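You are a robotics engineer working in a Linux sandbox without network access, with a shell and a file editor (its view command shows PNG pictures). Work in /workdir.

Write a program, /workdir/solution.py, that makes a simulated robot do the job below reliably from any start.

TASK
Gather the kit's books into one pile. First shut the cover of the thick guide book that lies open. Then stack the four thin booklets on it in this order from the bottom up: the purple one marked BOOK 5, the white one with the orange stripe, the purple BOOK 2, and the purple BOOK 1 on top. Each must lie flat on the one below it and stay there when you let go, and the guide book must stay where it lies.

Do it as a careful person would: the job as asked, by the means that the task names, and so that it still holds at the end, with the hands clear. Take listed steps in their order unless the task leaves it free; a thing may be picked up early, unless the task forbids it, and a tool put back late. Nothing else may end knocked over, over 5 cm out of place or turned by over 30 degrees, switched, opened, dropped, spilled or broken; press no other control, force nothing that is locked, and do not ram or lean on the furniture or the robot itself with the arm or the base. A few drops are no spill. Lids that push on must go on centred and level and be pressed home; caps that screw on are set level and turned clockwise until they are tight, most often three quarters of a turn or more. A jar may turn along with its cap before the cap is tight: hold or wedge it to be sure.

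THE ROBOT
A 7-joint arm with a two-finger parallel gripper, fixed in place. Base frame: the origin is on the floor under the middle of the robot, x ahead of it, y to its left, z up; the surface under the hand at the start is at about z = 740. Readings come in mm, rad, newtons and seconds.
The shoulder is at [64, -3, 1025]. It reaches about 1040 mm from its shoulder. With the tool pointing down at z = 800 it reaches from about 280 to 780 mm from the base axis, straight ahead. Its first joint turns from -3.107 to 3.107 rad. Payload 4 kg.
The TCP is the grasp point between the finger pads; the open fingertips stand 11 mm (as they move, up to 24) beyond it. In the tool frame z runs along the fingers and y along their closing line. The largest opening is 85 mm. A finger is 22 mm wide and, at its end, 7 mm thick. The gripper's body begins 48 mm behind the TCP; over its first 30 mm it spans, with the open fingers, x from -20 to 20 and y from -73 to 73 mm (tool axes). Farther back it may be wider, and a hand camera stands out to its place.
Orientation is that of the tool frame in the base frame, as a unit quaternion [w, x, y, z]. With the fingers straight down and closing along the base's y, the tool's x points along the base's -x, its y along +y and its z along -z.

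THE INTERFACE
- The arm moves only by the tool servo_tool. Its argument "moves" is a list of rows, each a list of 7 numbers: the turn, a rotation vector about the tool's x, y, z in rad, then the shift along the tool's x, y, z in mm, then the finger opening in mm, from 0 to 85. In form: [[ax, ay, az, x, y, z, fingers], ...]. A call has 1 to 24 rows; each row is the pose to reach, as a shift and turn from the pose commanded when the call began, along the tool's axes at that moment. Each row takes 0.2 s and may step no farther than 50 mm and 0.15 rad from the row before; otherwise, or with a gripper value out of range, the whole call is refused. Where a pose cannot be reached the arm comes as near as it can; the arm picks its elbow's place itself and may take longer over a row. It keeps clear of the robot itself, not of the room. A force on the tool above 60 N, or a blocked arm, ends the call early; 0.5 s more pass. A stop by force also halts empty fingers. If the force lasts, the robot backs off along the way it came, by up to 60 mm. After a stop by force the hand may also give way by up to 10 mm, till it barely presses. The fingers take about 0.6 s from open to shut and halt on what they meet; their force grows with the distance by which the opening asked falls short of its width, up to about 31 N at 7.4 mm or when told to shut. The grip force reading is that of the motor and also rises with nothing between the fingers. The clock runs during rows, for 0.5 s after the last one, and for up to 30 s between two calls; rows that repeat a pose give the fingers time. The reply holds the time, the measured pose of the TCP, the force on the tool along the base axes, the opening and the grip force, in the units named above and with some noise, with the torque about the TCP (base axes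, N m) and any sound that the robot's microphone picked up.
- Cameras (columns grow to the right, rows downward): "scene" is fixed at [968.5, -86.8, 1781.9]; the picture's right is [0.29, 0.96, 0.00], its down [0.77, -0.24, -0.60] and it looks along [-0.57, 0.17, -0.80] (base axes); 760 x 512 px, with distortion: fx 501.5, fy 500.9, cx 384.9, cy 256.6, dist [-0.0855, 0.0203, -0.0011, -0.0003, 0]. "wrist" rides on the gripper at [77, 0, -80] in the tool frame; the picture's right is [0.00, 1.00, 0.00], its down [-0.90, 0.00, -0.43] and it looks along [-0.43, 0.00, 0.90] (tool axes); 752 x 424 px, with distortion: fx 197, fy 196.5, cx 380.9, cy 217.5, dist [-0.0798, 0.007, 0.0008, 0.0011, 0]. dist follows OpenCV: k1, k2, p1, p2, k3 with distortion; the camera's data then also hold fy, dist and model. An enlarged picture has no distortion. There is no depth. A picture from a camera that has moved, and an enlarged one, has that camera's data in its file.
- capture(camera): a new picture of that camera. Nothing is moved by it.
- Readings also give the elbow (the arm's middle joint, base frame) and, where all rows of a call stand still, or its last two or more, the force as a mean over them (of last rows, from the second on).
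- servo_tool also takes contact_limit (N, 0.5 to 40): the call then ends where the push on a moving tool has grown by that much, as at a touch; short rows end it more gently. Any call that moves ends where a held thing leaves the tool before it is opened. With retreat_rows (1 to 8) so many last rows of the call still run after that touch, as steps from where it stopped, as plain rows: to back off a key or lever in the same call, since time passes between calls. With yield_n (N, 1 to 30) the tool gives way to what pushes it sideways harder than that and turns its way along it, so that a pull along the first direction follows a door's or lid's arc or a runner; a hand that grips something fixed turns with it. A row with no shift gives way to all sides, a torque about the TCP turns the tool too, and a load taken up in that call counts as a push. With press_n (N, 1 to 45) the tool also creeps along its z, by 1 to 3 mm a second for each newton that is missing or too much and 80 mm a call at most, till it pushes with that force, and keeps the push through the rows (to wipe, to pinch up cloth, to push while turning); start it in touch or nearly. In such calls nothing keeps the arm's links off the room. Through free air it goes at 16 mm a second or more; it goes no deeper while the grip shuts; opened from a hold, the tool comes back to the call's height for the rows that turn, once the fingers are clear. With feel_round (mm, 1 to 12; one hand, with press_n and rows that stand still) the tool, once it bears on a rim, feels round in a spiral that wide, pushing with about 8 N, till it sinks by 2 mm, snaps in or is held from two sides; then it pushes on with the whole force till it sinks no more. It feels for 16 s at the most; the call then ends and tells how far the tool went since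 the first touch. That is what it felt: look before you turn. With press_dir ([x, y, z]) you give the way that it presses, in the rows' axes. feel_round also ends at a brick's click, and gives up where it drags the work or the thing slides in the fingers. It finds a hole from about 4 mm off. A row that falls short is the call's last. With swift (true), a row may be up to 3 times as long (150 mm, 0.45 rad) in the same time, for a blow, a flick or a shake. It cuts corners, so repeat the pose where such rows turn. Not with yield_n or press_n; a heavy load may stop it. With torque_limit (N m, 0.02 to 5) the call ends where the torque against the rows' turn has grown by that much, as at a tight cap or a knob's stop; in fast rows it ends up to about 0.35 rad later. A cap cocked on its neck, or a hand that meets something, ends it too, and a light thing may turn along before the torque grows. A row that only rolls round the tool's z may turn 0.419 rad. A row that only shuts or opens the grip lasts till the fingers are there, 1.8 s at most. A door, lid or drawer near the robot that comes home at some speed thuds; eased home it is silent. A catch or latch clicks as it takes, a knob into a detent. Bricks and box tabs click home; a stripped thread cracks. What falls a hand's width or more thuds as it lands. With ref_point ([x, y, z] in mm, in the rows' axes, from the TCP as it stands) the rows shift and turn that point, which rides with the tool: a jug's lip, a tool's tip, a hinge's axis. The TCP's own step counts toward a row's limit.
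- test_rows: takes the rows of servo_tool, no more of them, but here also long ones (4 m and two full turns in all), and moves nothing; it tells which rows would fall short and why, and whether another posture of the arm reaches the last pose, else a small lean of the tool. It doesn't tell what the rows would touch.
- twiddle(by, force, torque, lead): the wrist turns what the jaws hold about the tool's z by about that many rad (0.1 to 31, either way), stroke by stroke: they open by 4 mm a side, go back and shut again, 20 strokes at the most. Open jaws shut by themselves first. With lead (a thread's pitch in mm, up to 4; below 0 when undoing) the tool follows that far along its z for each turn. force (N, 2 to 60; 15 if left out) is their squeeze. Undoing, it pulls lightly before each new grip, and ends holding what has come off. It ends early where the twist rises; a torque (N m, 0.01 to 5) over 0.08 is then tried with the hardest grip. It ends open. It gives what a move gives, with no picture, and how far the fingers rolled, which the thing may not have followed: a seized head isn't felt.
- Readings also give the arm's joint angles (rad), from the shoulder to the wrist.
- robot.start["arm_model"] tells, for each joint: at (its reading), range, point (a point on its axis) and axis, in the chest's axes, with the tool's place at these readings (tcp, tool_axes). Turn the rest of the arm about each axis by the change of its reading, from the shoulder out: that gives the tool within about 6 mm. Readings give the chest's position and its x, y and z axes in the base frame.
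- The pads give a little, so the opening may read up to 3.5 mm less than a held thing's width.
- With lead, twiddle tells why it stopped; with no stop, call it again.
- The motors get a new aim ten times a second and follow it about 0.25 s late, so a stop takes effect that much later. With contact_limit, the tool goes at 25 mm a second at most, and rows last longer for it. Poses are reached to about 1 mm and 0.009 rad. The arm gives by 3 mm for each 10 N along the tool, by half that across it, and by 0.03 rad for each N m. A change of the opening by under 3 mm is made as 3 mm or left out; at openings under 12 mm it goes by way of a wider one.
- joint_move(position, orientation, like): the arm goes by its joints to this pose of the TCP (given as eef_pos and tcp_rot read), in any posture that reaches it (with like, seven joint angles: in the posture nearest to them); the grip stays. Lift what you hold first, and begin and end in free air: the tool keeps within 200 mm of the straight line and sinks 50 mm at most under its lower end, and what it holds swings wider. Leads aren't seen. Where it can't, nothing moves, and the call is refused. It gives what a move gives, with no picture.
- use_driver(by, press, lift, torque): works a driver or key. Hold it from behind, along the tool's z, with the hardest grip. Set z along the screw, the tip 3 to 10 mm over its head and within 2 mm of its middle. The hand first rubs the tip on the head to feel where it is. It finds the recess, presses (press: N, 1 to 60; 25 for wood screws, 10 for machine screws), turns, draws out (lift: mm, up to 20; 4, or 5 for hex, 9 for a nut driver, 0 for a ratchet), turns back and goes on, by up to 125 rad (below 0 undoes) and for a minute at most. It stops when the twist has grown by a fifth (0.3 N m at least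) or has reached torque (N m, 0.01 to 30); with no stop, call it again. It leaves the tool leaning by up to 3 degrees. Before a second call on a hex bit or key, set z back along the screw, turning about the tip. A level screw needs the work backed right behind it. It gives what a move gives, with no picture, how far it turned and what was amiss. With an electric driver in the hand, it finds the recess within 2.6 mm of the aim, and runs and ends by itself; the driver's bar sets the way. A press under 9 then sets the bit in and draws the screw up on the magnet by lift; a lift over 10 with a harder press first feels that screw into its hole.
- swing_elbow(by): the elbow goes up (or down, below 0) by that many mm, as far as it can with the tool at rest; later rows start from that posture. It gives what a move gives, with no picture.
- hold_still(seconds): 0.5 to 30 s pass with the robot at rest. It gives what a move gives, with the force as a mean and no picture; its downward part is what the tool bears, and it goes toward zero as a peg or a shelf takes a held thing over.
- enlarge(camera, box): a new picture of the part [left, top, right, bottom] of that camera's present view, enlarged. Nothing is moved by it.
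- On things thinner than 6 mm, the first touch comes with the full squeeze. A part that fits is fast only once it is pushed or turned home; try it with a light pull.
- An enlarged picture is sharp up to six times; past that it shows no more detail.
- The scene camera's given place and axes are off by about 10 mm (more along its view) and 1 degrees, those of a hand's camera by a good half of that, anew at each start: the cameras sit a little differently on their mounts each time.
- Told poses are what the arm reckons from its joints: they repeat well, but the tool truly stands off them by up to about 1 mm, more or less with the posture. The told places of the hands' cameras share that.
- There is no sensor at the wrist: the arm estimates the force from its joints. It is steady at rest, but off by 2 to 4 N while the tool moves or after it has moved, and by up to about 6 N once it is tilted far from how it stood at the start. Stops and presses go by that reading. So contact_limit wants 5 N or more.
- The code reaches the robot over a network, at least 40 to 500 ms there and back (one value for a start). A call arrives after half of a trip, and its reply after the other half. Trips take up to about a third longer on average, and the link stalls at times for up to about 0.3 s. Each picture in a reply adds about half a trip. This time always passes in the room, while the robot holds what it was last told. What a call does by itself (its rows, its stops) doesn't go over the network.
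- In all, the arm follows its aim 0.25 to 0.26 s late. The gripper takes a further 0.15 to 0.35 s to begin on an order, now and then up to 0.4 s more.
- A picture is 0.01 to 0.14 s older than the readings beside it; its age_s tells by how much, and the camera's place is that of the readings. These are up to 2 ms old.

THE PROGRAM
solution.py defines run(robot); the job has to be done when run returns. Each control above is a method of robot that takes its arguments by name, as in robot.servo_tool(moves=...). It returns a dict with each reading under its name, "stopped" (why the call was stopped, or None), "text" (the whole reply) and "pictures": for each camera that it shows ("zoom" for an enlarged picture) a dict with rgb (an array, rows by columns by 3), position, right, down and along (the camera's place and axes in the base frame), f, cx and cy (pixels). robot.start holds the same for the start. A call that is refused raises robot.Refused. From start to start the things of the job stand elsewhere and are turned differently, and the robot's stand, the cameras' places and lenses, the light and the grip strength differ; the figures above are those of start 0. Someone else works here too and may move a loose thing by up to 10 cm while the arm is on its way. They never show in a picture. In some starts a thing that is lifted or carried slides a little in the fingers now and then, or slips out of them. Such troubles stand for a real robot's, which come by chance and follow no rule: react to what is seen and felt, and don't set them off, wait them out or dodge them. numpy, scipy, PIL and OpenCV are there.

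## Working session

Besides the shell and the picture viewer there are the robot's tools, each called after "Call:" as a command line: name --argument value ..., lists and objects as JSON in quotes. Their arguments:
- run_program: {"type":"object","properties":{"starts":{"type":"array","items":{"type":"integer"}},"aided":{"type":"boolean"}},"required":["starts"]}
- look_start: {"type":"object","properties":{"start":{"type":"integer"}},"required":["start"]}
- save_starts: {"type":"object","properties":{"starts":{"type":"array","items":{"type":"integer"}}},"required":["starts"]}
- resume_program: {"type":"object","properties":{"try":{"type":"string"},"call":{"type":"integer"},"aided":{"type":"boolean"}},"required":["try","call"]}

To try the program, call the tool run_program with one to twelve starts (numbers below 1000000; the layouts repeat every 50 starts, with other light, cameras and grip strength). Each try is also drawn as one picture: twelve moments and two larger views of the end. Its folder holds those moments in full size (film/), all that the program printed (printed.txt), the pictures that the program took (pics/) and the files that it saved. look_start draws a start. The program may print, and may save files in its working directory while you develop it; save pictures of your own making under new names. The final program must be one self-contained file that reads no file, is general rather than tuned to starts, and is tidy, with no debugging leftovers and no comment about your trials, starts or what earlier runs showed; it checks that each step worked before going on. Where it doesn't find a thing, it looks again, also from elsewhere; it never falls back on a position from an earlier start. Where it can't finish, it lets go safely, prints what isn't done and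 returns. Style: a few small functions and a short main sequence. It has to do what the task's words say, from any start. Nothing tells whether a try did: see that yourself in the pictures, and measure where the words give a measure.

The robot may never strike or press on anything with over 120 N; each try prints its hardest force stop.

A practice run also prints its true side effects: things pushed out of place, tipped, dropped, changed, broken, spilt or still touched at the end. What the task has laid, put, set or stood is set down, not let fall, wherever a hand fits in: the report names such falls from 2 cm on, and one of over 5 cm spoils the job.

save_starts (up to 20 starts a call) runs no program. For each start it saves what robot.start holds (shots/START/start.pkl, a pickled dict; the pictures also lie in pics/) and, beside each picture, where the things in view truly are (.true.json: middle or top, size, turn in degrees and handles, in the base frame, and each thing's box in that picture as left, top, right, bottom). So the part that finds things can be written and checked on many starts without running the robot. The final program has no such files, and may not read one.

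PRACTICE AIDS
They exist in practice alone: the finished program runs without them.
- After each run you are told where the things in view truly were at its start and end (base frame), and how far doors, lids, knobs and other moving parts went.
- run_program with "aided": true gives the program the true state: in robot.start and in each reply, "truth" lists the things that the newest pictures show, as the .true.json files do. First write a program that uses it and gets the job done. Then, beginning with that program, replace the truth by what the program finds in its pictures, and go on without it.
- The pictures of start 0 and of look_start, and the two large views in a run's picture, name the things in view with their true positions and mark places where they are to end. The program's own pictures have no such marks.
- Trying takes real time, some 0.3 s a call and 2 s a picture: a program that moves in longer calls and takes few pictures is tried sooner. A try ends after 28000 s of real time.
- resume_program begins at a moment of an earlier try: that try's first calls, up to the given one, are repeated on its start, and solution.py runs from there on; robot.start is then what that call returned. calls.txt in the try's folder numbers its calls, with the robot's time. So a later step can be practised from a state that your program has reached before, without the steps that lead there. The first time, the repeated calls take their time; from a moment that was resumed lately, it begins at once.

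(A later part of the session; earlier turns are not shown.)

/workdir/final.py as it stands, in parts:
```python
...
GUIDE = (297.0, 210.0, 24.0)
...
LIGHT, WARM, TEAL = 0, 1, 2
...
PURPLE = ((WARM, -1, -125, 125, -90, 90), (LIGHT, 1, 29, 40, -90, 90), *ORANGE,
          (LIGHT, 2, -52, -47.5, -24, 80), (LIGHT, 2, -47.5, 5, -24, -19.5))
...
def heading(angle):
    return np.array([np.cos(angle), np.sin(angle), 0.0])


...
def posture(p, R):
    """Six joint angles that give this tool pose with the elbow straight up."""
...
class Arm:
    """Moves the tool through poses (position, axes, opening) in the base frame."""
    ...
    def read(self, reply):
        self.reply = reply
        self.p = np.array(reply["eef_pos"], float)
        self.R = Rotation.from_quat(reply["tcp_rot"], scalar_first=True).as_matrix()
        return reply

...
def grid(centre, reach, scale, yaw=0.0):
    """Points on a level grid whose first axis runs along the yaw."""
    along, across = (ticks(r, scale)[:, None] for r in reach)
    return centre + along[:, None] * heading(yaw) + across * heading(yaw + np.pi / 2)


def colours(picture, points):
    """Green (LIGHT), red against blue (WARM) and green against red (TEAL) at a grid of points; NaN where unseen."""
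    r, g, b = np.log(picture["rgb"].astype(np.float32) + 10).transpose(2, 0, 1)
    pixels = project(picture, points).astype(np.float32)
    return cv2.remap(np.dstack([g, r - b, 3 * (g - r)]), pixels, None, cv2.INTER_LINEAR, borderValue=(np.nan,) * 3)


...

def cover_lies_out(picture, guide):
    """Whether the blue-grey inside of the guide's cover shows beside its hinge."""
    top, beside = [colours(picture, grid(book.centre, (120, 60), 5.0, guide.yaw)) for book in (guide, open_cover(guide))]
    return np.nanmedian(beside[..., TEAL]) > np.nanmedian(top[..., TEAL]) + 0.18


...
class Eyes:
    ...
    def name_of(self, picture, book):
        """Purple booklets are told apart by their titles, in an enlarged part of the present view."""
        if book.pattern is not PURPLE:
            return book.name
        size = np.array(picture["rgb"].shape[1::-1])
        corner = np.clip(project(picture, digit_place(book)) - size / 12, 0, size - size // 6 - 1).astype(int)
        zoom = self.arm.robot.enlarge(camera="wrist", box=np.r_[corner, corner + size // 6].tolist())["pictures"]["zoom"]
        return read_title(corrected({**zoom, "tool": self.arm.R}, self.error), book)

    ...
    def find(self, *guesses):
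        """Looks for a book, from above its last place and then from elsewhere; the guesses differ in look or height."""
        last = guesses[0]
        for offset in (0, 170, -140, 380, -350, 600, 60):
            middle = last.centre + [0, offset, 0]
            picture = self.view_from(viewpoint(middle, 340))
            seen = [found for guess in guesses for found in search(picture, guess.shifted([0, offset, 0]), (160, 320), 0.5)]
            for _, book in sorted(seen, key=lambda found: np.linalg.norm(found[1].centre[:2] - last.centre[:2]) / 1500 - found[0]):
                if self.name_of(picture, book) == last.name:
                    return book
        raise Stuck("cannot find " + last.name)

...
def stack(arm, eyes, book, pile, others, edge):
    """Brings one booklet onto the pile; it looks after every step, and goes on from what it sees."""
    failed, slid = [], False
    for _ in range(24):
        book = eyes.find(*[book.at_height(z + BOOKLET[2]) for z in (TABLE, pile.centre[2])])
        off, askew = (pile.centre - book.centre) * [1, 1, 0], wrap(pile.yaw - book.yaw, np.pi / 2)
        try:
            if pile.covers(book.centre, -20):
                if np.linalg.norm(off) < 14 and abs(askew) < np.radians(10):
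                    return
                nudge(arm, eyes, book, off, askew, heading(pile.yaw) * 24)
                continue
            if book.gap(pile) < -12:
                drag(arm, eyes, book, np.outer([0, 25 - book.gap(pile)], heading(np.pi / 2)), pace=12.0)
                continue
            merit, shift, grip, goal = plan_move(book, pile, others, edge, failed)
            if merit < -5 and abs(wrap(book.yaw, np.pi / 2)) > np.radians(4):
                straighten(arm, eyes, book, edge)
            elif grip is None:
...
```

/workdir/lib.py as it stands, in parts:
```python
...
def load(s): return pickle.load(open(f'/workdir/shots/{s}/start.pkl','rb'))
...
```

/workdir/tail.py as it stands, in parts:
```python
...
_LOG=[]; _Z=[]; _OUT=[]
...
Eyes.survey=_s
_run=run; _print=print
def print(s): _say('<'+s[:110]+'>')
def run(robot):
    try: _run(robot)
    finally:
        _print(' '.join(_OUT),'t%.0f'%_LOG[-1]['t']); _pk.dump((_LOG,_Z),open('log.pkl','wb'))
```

```bash
cd /workdir; python - <<'EOF'
s=open('final.py').read()
s=s.replace('''def cover_lies_out(''','''def looks_white(picture, book):
    """Whether an orange stripe crosses a white ground where the booklet has its stripe."""
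    rows = colours(picture, grid(book.centre + heading(book.yaw) * 34.5, (20, 70), 5.0, book.yaw))
    stripe, ground = np.nanmedian(rows[len(rows) // 2], 0), np.nanmedian(rows[[0, -1]], (0, 1))
    return stripe[WARM] > ground[WARM] + 0.2 and ground[LIGHT] > stripe[LIGHT] - 0.15


def cover_lies_out(''')
s=s.replace('''        """Purple booklets are told apart by their titles, in an enlarged part of the present view."""
        if book.pattern is not PURPLE:
            return book.name
''','''        """Which book a match is, if any; the title of a purple one is read in an enlarged part of the present view."""
        if book.pattern is not PURPLE:
            return book.name if book.size == GUIDE or looks_white(picture, book) else None
''')
s=s.replace('''        last = guesses[0]
''','''        last = guesses[0]
        least = 0.5 if last.size == GUIDE else 0.35
''').replace("(160, 320), 0.5)]","(160, 320), least)]")
s=s.replace('''    failed, slid = [], False
    for _ in range(24):''','''    failed, slid, tolerance = [], False, 14.0
    for _ in range(24):''').replace('''                if np.linalg.norm(off) < 14 and abs(askew) < np.radians(10):
                    return
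''','''                if np.linalg.norm(off) < tolerance and abs(askew) < tolerance / 80:
                    return
                tolerance += 2
''')
open('final.py','w').write(s)
t=open('tail.py').read()
t=t.replace("_run=run;","""_J=[]
_rd=Arm.read
def _r(s,reply):
    import sys
    f=sys._getframe(1); n=[]
    while f and len(n)<3: n.append(f.f_code.co_name); f=f.f_back
    r=_rd(s,reply); _J.append(('<'.join(n[1:]),reply['time'],s.p,s.R,reply['joint angles'],reply['elbow'],reply['stopped'] if 'stopped' in reply else None,reply['width'],reply['wrist_force'])); return r
Arm.read=_r
_run=run;""").replace("_pk.dump((_LOG,_Z),open('log.pkl','wb'))","_pk.dump((_LOG,_Z),open('log.pkl','wb')); _pk.dump(_J,open('joints.pkl','wb'))").replace("'t%.0f'%_LOG[-1]['t'])","'t%.0f'%_LOG[-1]['t'],'elbow %.0f j3 %.1f'%(min(j[5][2] for j in _J[1:]),max(abs(j[4][2]) for j in _J[1:])))")
open('tail.py','w').write(t)
EOF
cat final.py tail.py > solution.py; python -c "
import pickle,lib
for s in (0,29): print([ (j['range']) for j in lib.load(s)['arm_model']['joints']] if 'joints' in lib.load(s)['arm_model'] else lib.load(s)['arm_model'])" | cut -c1-1500
```

```text
{'at': [0.97686, 0.26197, 0.01414, 1.36345, -0.00419, 1.51547, 2.17817], 'range': [[-3.05433, 3.05433], [-2.19911, 2.19911], [-3.05433, 3.05433], [0.03491, 2.53073], [-3.05433, 3.05433], [-2.04204, 2.04204], [-3.05433, 3.05433]], 'point': [[60.0, 0.0, -128.4], [64.5, -3.0, 0.0], [100.2, 38.6, 203.2], [125.5, 87.3, 406.4], [239.1, 261.8, 395.0], [299.4, 348.7, 389.2], [299.3, 349.0, 221.8]], 'axis': [[0.0, 0.0, 1.0], [-0.8287, 0.5597, 0.0], [-0.1449, -0.2146, -0.9659], [-0.8209, 0.571, -0.0037], [-0.5703, -0.8196, 0.0545], [-0.8208, 0.5712, 0.0005], [0.0, -0.0009, 1.0]], 'slides': [False, False, False, False, False, False, False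], 'tcp': [299.3, 349.1, 79.7], 'tool_axes': [[-1.0, 0.0005, 0.0], [0.0005, 1.0, 0.0009], [0.0, 0.0009, -1.0]]}
{'at': [-0.26843, 0.03805, 0.47874, 1.34355, -0.01885, 1.76243, -2.39738], 'range': [[-3.05433, 3.05433], [-2.19911, 2.19911], [-3.05433, 3.05433], [0.03491, 2.53073], [-3.05433, 3.05433], [-2.04204, 2.04204], [-3.05433, 3.05433]], 'point': [[60.0, 0.0, -128.4], [58.6, -5.2, 0.0], [64.6, -13.5, 210.2], [76.7, -10.9, 420.3], [231.6, -144.6, 460.3], [308.2, -214.9, 480.6], [308.7, -214.8, 313.2]], 'axis': [[0.0, 0.0, 1.0], [0.2651, 0.9642, 0.0], [-0.0367, 0.0101, -0.9993], [0.6791, 0.7338, -0.0175], [-0.7225, 0.6641, -0.1922], [0.6766, 0.7364, 0.0009], [-0.0018, 0.0005, 1.0]], 'slides': [False, False, False, False, False, False, False], 'tcp': [308.9, -214.9, 171.1], 'tool_axes': [[-1.0, -0.001, -0.0018], [-0.001, 1.0, -0.0005], [0.0018, -0.0005, -1.0]]}
```

Call:
run_program --starts '[29,33,34]'

```text
start 29: the program ran to its end; ended at 418 s after 160 calls; force stops 0; side effects: none; picture: runs/030_start29/film.png
truly, at the start (base frame, mm): guide book cover middle [285.0, -522.0, 772.0], turned to 175.0 degrees (shut 0.0, open 175.0); plan booklet middle [490.0, -260.0, 743.0], turned -90.0 degrees; assembly guide book middle [490.0, -565.0, 751.0], turned -12.0 degrees; plan booklet middle [484.0, -12.0, 743.0], turned -173.0 degrees; plan booklet middle [490.0, 230.0, 743.0], turned -90.0 degrees; plan booklet middle [490.0, 420.0, 743.0], turned -90.0 degrees
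truly, at the end (base frame, mm): guide book cover middle [490.0, -565.0, 763.0], turned to -0.0 degrees (shut 0.0, open 175.0); assembly guide book middle [490.0, -565.0, 751.0], turned -12.0 degrees; plan booklet middle [494.0, -566.0, 773.0], turned 168.0 degrees; plan booklet middle [494.0, -554.0, 778.0], turned 169.0 degrees; plan booklet middle [489.0, -564.0, 784.0], turned 169.0 degrees; finished parts tray middle [720.0, -390.0, 754.0], turned -90.0 degrees; plate cleaner spray trigger middle [850.0, -440.0, 920.0], turned to -0.0 degrees (shut 0.0, open 20.0); sponge middle [715.0, -235.0, 756.0]
truly, parts that move: guide book cover turns from 0 (shut) to 175 (open) degrees: 175 at the start, -0 to 175 on the way, -0 at the end; parts scale tare button slides from 0 (shut) to 2 (open) mm: -0 at the start, -0 to -0 on the way, -0 at the end; plate cleaner spray trigger turns from 0 (shut) to 20 (open) degrees: -0 at the start, -0 to -0 on the way, -0 at the end; foot block jaw slides from 0 (shut) to 3 (open) mm: 3 at the start, 3 to 3 on the way, 3 at the end; dryer dial turns from -45 (shut) to 45 (open) degrees: -45 at the start, -45 to -45 on the way, -45 at the end
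n7 edge 383.6 err[-3 -4 -2] [-2 2 0] [0 -2 -0] 
5: [-2 0 0] slide -26 -30 [0 0 5] lift a0 s48 t-107 [-2 -4 0^] 
t: [0 0 0] slide -57 -240 [2 6 11] lift a0 s-5 t-30 [14 -2 0^] 
2: [0 0 0] slide -26 -520 [4 5 -4] lift a0 s48 t-98 [3 4 1^] 
1: [0 0 0] slide -26 -710 [4 208 6] slideR -4 -200 [2 6 -3] lift a0 s48 t-105 [-2 -6 1^] <The guide is shut and the four booklets are stacked on it.> t416 elbow 781 j3 3.1

start 33: the program ran to its end; ended at 406 s after 174 calls; force stops 0; side effects: none; picture: runs/030_start33/film.png
truly, at the start (base frame, mm): guide book cover middle [450.0, -480.0, 772.0], turned to 175.0 degrees (shut 0.0, open 175.0); plan booklet middle [471.0, 7.0, 743.0], turned -165.0 degrees; assembly guide book middle [450.0, -270.0, 751.0], turned 90.0 degrees; plan booklet middle [440.0, 290.0, 743.0], turned -90.0 degrees; plan booklet middle [440.0, 480.0, 743.0], turned -90.0 degrees; plan booklet middle [440.0, 670.0, 743.0], turned -90.0 degrees
truly, at the end (base frame, mm): guide book cover middle [450.0, -270.0, 763.0], turned to -0.0 degrees (shut 0.0, open 175.0); plan booklet middle [448.0, -271.0, 767.0], turned 90.0 degrees; assembly guide book middle [450.0, -270.0, 751.0], turned 90.0 degrees; plan booklet middle [454.0, -270.0, 778.0], turned -89.0 degrees; plan booklet middle [444.0, -273.0, 784.0], turned -90.0 degrees; finished parts tray middle [670.0, -140.0, 754.0], turned -90.0 degrees; sponge middle [665.0, 15.0, 756.0]
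truly, parts that move: guide book cover turns from 0 (shut) to 175 (open) degrees: 175 at the start, -0 to 175 on the way, -0 at the end; plate cleaner spray trigger turns from 0 (shut) to 20 (open) degrees: -0 at the start, -0 to -0 on the way, -0 at the end; parts scale tare button slides from 0 (shut) to 2 (open) mm: -0 at the start, -0 to -0 on the way, -0 at the end
n7 edge 331.1 err[ 3 -6  4] [-2 0 0] [0 0 0] 
5: [0 0 0] NUDGE -94 -0 -15 <BOOK 5: it has been moved> [-27 -14 -2] NUDGE -67 -0 -14 [-66 2 -11] slide 2 50 [0 -2 -1] lift a46 s-48 t-92 [0 -8 0^] 
t: [0 -2 0] slide -27 -350 [2 3 -1] lift a-28 s48 t1 [6 -2 0^] 
2: [0 0 0] slide -29 -540 [0 25 -1] lift a-56 s48 t1 [13 0 1^] 
1: [0 0 0] slide -29 -730 [5 254 7] slideR -6 -240 [0 0 0] lift a0 s48 t-7 [4 -2 0^] <The guide is shut and the four booklets are stacked on it.> t404 elbow 1063 j3 2.1

start 34: the program ran to its end; ended at 410 s after 175 calls; force stops 0; side effects: none; picture: runs/030_start34/film.png
truly, at the start (base frame, mm): guide book cover middle [400.0, -430.0, 772.0], turned to 175.0 degrees (shut 0.0, open 175.0); plan booklet middle [390.0, 40.0, 743.0], turned -90.0 degrees; assembly guide book middle [400.0, -220.0, 751.0], turned 90.0 degrees; plan booklet middle [374.0, 289.0, 743.0], turned 3.0 degrees; plan booklet middle [390.0, 530.0, 743.0], turned -90.0 degrees; plan booklet middle [390.0, 720.0, 743.0], turned -90.0 degrees
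truly, at the end (base frame, mm): guide book cover middle [400.0, -220.0, 763.0], turned to -0.0 degrees (shut 0.0, open 175.0); plan booklet middle [404.0, -224.0, 767.0], turned -91.0 degrees; assembly guide book middle [400.0, -220.0, 751.0], turned 90.0 degrees; plan booklet middle [402.0, -222.0, 773.0], turned -92.0 degrees; plan booklet middle [400.0, -223.0, 778.0], turned 179.0 degrees; plan booklet middle [399.0, -220.0, 784.0], turned -89.0 degrees; finished parts tray middle [620.0, -90.0, 754.0], turned -90.0 degrees; plate cleaner spray trigger middle [750.0, -140.0, 920.0], turned to -0.0 degrees (shut 0.0, open 20.0); sponge middle [615.0, 65.0, 756.0]
truly, parts that move: guide book cover turns from 0 (shut) to 175 (open) degrees: 175 at the start, -0 to 175 on the way, -0 at the end; plate cleaner spray trigger turns from 0 (shut) to 20 (open) degrees: -0 at the start, -0 to -0 on the way, -0 at the end; parts scale tare button slides from 0 (shut) to 2 (open) mm: -0 at the start, -0 to -0 on the way, -0 at the end
n7 edge 281.5 err[-3  4  4] [-2 -2 0] [2 0 0] 
5: [0 0 0] slide -27 -50 <BOOK 5: it has been moved> [0 -58 -2] slide -26 0 [0 0 0] lift a-56 s48 t2 [12 -2 -1^] 
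t: [0 -2 0] slide -47 -40 [0 2 -0] lift a0 s-48 t-92 [0 -10 -2^] 
2: [0 0 0] slide -29 -540 [4 32 -6] NUDGE -4 -0 6 [-2 0 4] lift a56 s-48 t-88 [-2 -10 0^] 
1: [0 0 0] slide -29 -730 [2 238 0] slideR -1 -230 [0 4 -1] lift a-56 s48 t1 [6 2 0^] <The guide is shut and the four booklets are stacked on it.> t408 elbow 1124 j3 1.2
```

```bash
cd /workdir; cat > jl.py <<'EOF'
import pickle,sys,numpy as np
from final import *
np.set_printoptions(suppress=True,linewidth=200)
J=pickle.load(open(f'runs/{sys.argv[1]}/joints.pkl','rb'))
lim=float(sys.argv[2]); n=0
for i,j in enumerate(J):
    if any(abs(k[4][2])>lim for k in J[i:i+2]):
        print(i,j[0][:22].ljust(22),np.round(j[2]).astype(int),np.round(j[4],1),'ideal',np.round(posture(j[2],j[3]),1),np.round(j[5]).astype(int)); n+=1
        if n>=int(sys.argv[3]): break
EOF
python jl.py 030_start29 .9 24; echo; python jl.py 030_start33 1.2 14
```

```text
8 travel<view_from       [ 368   84 1087] [ 0.9 -0.1  0.5  1.9  0.1  1.2 -0.1] ideal [ 0.3 -0.1  1.8  0.   1.2  0. ] [  28  -47 1442]
9 travel<view_from       [ 374 -323 1087] [-0.1  0.3  1.1  1.5 -0.4  1.3  0.7] ideal [-0.8  0.2  1.5  0.1  1.3 -0.4] [ 193  -17 1424]
10 travel<view_from       [ 444 -505  984] [-0.4  0.8  1.   1.2 -0.7  1.3  0.5] ideal [-0.9  0.6  1.2 -0.   1.1  0. ] [ 330 -140 1316]
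11 travel<shut_guide      [ 288 -349  907] [ 0.5  1.1  1.3  2.4 -0.2  0.   0.5] ideal [-0.3  0.6  2.4 -1.6  1.   1.3] [ 385  181 1222]
12 shut_guide<run         [ 288 -349  817] [ 0.4  1.3  1.1  2.4 -0.3 -0.1  0.3] ideal [-0.3  0.9  2.4 -1.7  1.1  1.6] [ 430  165 1138]
13 shut_guide<run         [ 280 -387  793] [ 0.3  1.3  1.   2.3 -0.3 -0.2  0.3] ideal [-0.4  1.   2.3 -1.9  1.1  1.6] [ 455  108 1122]
19 travel<view_from       [ 444 -504  984] [-0.5  0.7  0.8  1.2 -0.6  1.2  0.4] ideal [-0.9  0.6  1.2  0.   1.1 -0. ] [ 307 -149 1331]
20 travel<view_from       [ 437 -227  989] [ 0.1  0.3  0.9  1.8 -0.3  1.   0.3] ideal [-0.5  0.3  1.8 -0.   0.9 -0. ] [ 199   12 1422]
26 travel<view_from       [ 413 -253  987] [ 0.1  0.3  0.9  1.8 -0.3  1.   0.3] ideal [-0.6  0.2  1.8 -0.   0.9  0. ] [ 192    0 1424]
27 travel<take            [ 349 -276  888] [-0.5  0.9  1.   1.6 -0.9  1.7 -0.9] ideal [-1.1  0.7  1.6  0.5  1.3  1.4] [ 342 -178 1282]
32 take<lift_over         [ 357 -294  818] [-1.2  1.3  0.2  1.4 -0.9  1.8 -2.1] ideal [-1.3  1.3  1.4  0.8  1.7  2.2] [ 190 -380 1151]
33 lift_over<g            [ 519 -455  865] [-1.5  2.2 -1.7  2.1  0.2 -1.5 -2.9] ideal [-0.7  1.   2.2 -2.9  1.4  1.8] [  88 -351  794]
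34 lay<lift_over          [ 520 -454  842] [-1.5  2.2 -1.7  2.1  0.3 -1.5 -3. ] ideal [-0.7  1.1  2.1 -2.9  1.5  1.8] [  75 -343  781]
35 lay<lift_over          [ 520 -454  842] [-1.5  2.2 -1.7  2.1  0.3 -1.5 -3. ] ideal [-0.7  1.1  2.1 -2.9  1.4  1.8] [  79 -343  781]
36 withdraw<lay           [ 528 -450  806] [-1.4  2.  -1.8  2.  -0.2 -1.7 -2.8] ideal [-0.6  0.9  2.  -2.8  0.9  1.5] [ 116 -376  844]
37 withdraw<lay           [ 536 -410  805] [-1.3  2.  -1.8  2.1 -0.1 -1.8 -2.8] ideal [-0.5  0.9  2.1 -2.7  1.   1.5] [ 147 -368  840]
38 withdraw<lay           [ 538 -410  906] [-1.2  1.9 -2.   2.1 -0.4 -1.9 -2.8] ideal [-0.5  0.7  2.1 -2.6  0.7  1.4] [ 181 -388  914]
39 travel<view_from       [ 346 -576  977] [-0.7  2.  -3.1  1.6  1.  -2.  -2.2] ideal [-0.7  0.7  1.6 -1.3  0.9  0.7] [ 334 -271  856]
40 withdraw<rise          [ 347 -577  998] [-0.7  1.9 -3.1  1.6  1.  -2.1 -2.2] ideal [-0.7  0.6  1.6 -1.3  0.9  0.6] [ 339 -276  872]
41 withdraw<rise          [ 348 -578 1019] [-0.7  1.9 -3.1  1.6  1.  -2.1 -2.1] ideal [-0.7  0.6  1.6 -1.3  1.   0.6] [ 345 -278  887]
42 withdraw<rise          [ 348 -581 1040] [-0.7  1.9 -3.1  1.5  1.  -2.1 -2.1] ideal [-0.7  0.6  1.5 -1.2  1.   0.5] [ 349 -282  905]
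76 take<lift_over         [ 362 -271  818] [-1.3  1.2  0.2  1.6 -1.   1.7 -2. ] ideal [-1.4  1.2  1.6  0.9  1.6  2.1] [ 161 -379 1178]
77 lift_over<g            [ 520 -454  875] [-1.4  2.1 -1.7  2.1  0.2 -1.6 -3. ] ideal [-0.7  1.   2.2 -2.9  1.4  1.8] [  93 -360  809]
78 lay<lift_over          [ 519 -455  854] [-1.5  2.2 -1.7  2.1  0.2 -1.5 -3. ] ideal [-0.7  1.1  2.1 -2.9  1.4  1.8] [  78 -350  792]

19 shut_guide<run         [ 278 -273  907] [-1.1  0.8  0.9  2.4 -1.3  1.6  1.4] ideal [-1.8  0.6  2.4  1.3  1.1 -1.2] [ 177 -266 1329]
20 travel<view_from       [ 398 -236  988] [ 0.3  0.3  1.2  1.9 -0.4  1.   0.5] ideal [-0.6  0.2  1.9  0.   0.9 -0. ] [ 198   34 1421]
50 withdraw<lay           [ 480 -145  906] [0.3 1.1 0.6 1.2 0.3 1.7 2.4] ideal [ 0.1  1.   1.1 -0.6  1.8 -2.1] [ 418  109 1217]
51 travel<view_from       [ 406 -218  972] [ 0.4  0.5  1.3  1.8 -0.5  1.2  0.9] ideal [-0.5  0.3  1.8 -0.1  1.  -0.2] [ 263   70 1387]
52 travel<view_from       [ 397 -227  987] [ 0.4  0.4  1.5  1.9 -0.6  1.1  0.6] ideal [-0.6  0.2  1.9  0.   0.9 -0. ] [ 235   72 1401]
53 travel<view_from       [390 252 986] [ 1.6  0.4  1.3  1.9 -0.5  1.   0.5] ideal [ 0.7  0.2  1.9 -0.   0.9  0. ] [  59  172 1409]
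58 withdraw<rise          [411 -60 855] [ 0.6  0.6  1.1  2.1 -0.7  0.9  1.6] ideal [-0.2  0.4  2.1  0.   0.7 -0.8] [ 264  123 1372]
59 travel<view_from       [350 -50 988] [ 1.4  0.5  2.1  2.2 -0.5  1.1  0.8] ideal [-0.2 -0.1  2.2  0.   0.9 -0. ] [ 109  186 1399]
60 travel<take            [264 -63 884] [ 0.   0.9  1.5  2.3 -0.8  1.6 -0.2] ideal [-0.9  0.4  2.3  0.5  1.   0.9] [ 381    0 1297]
```

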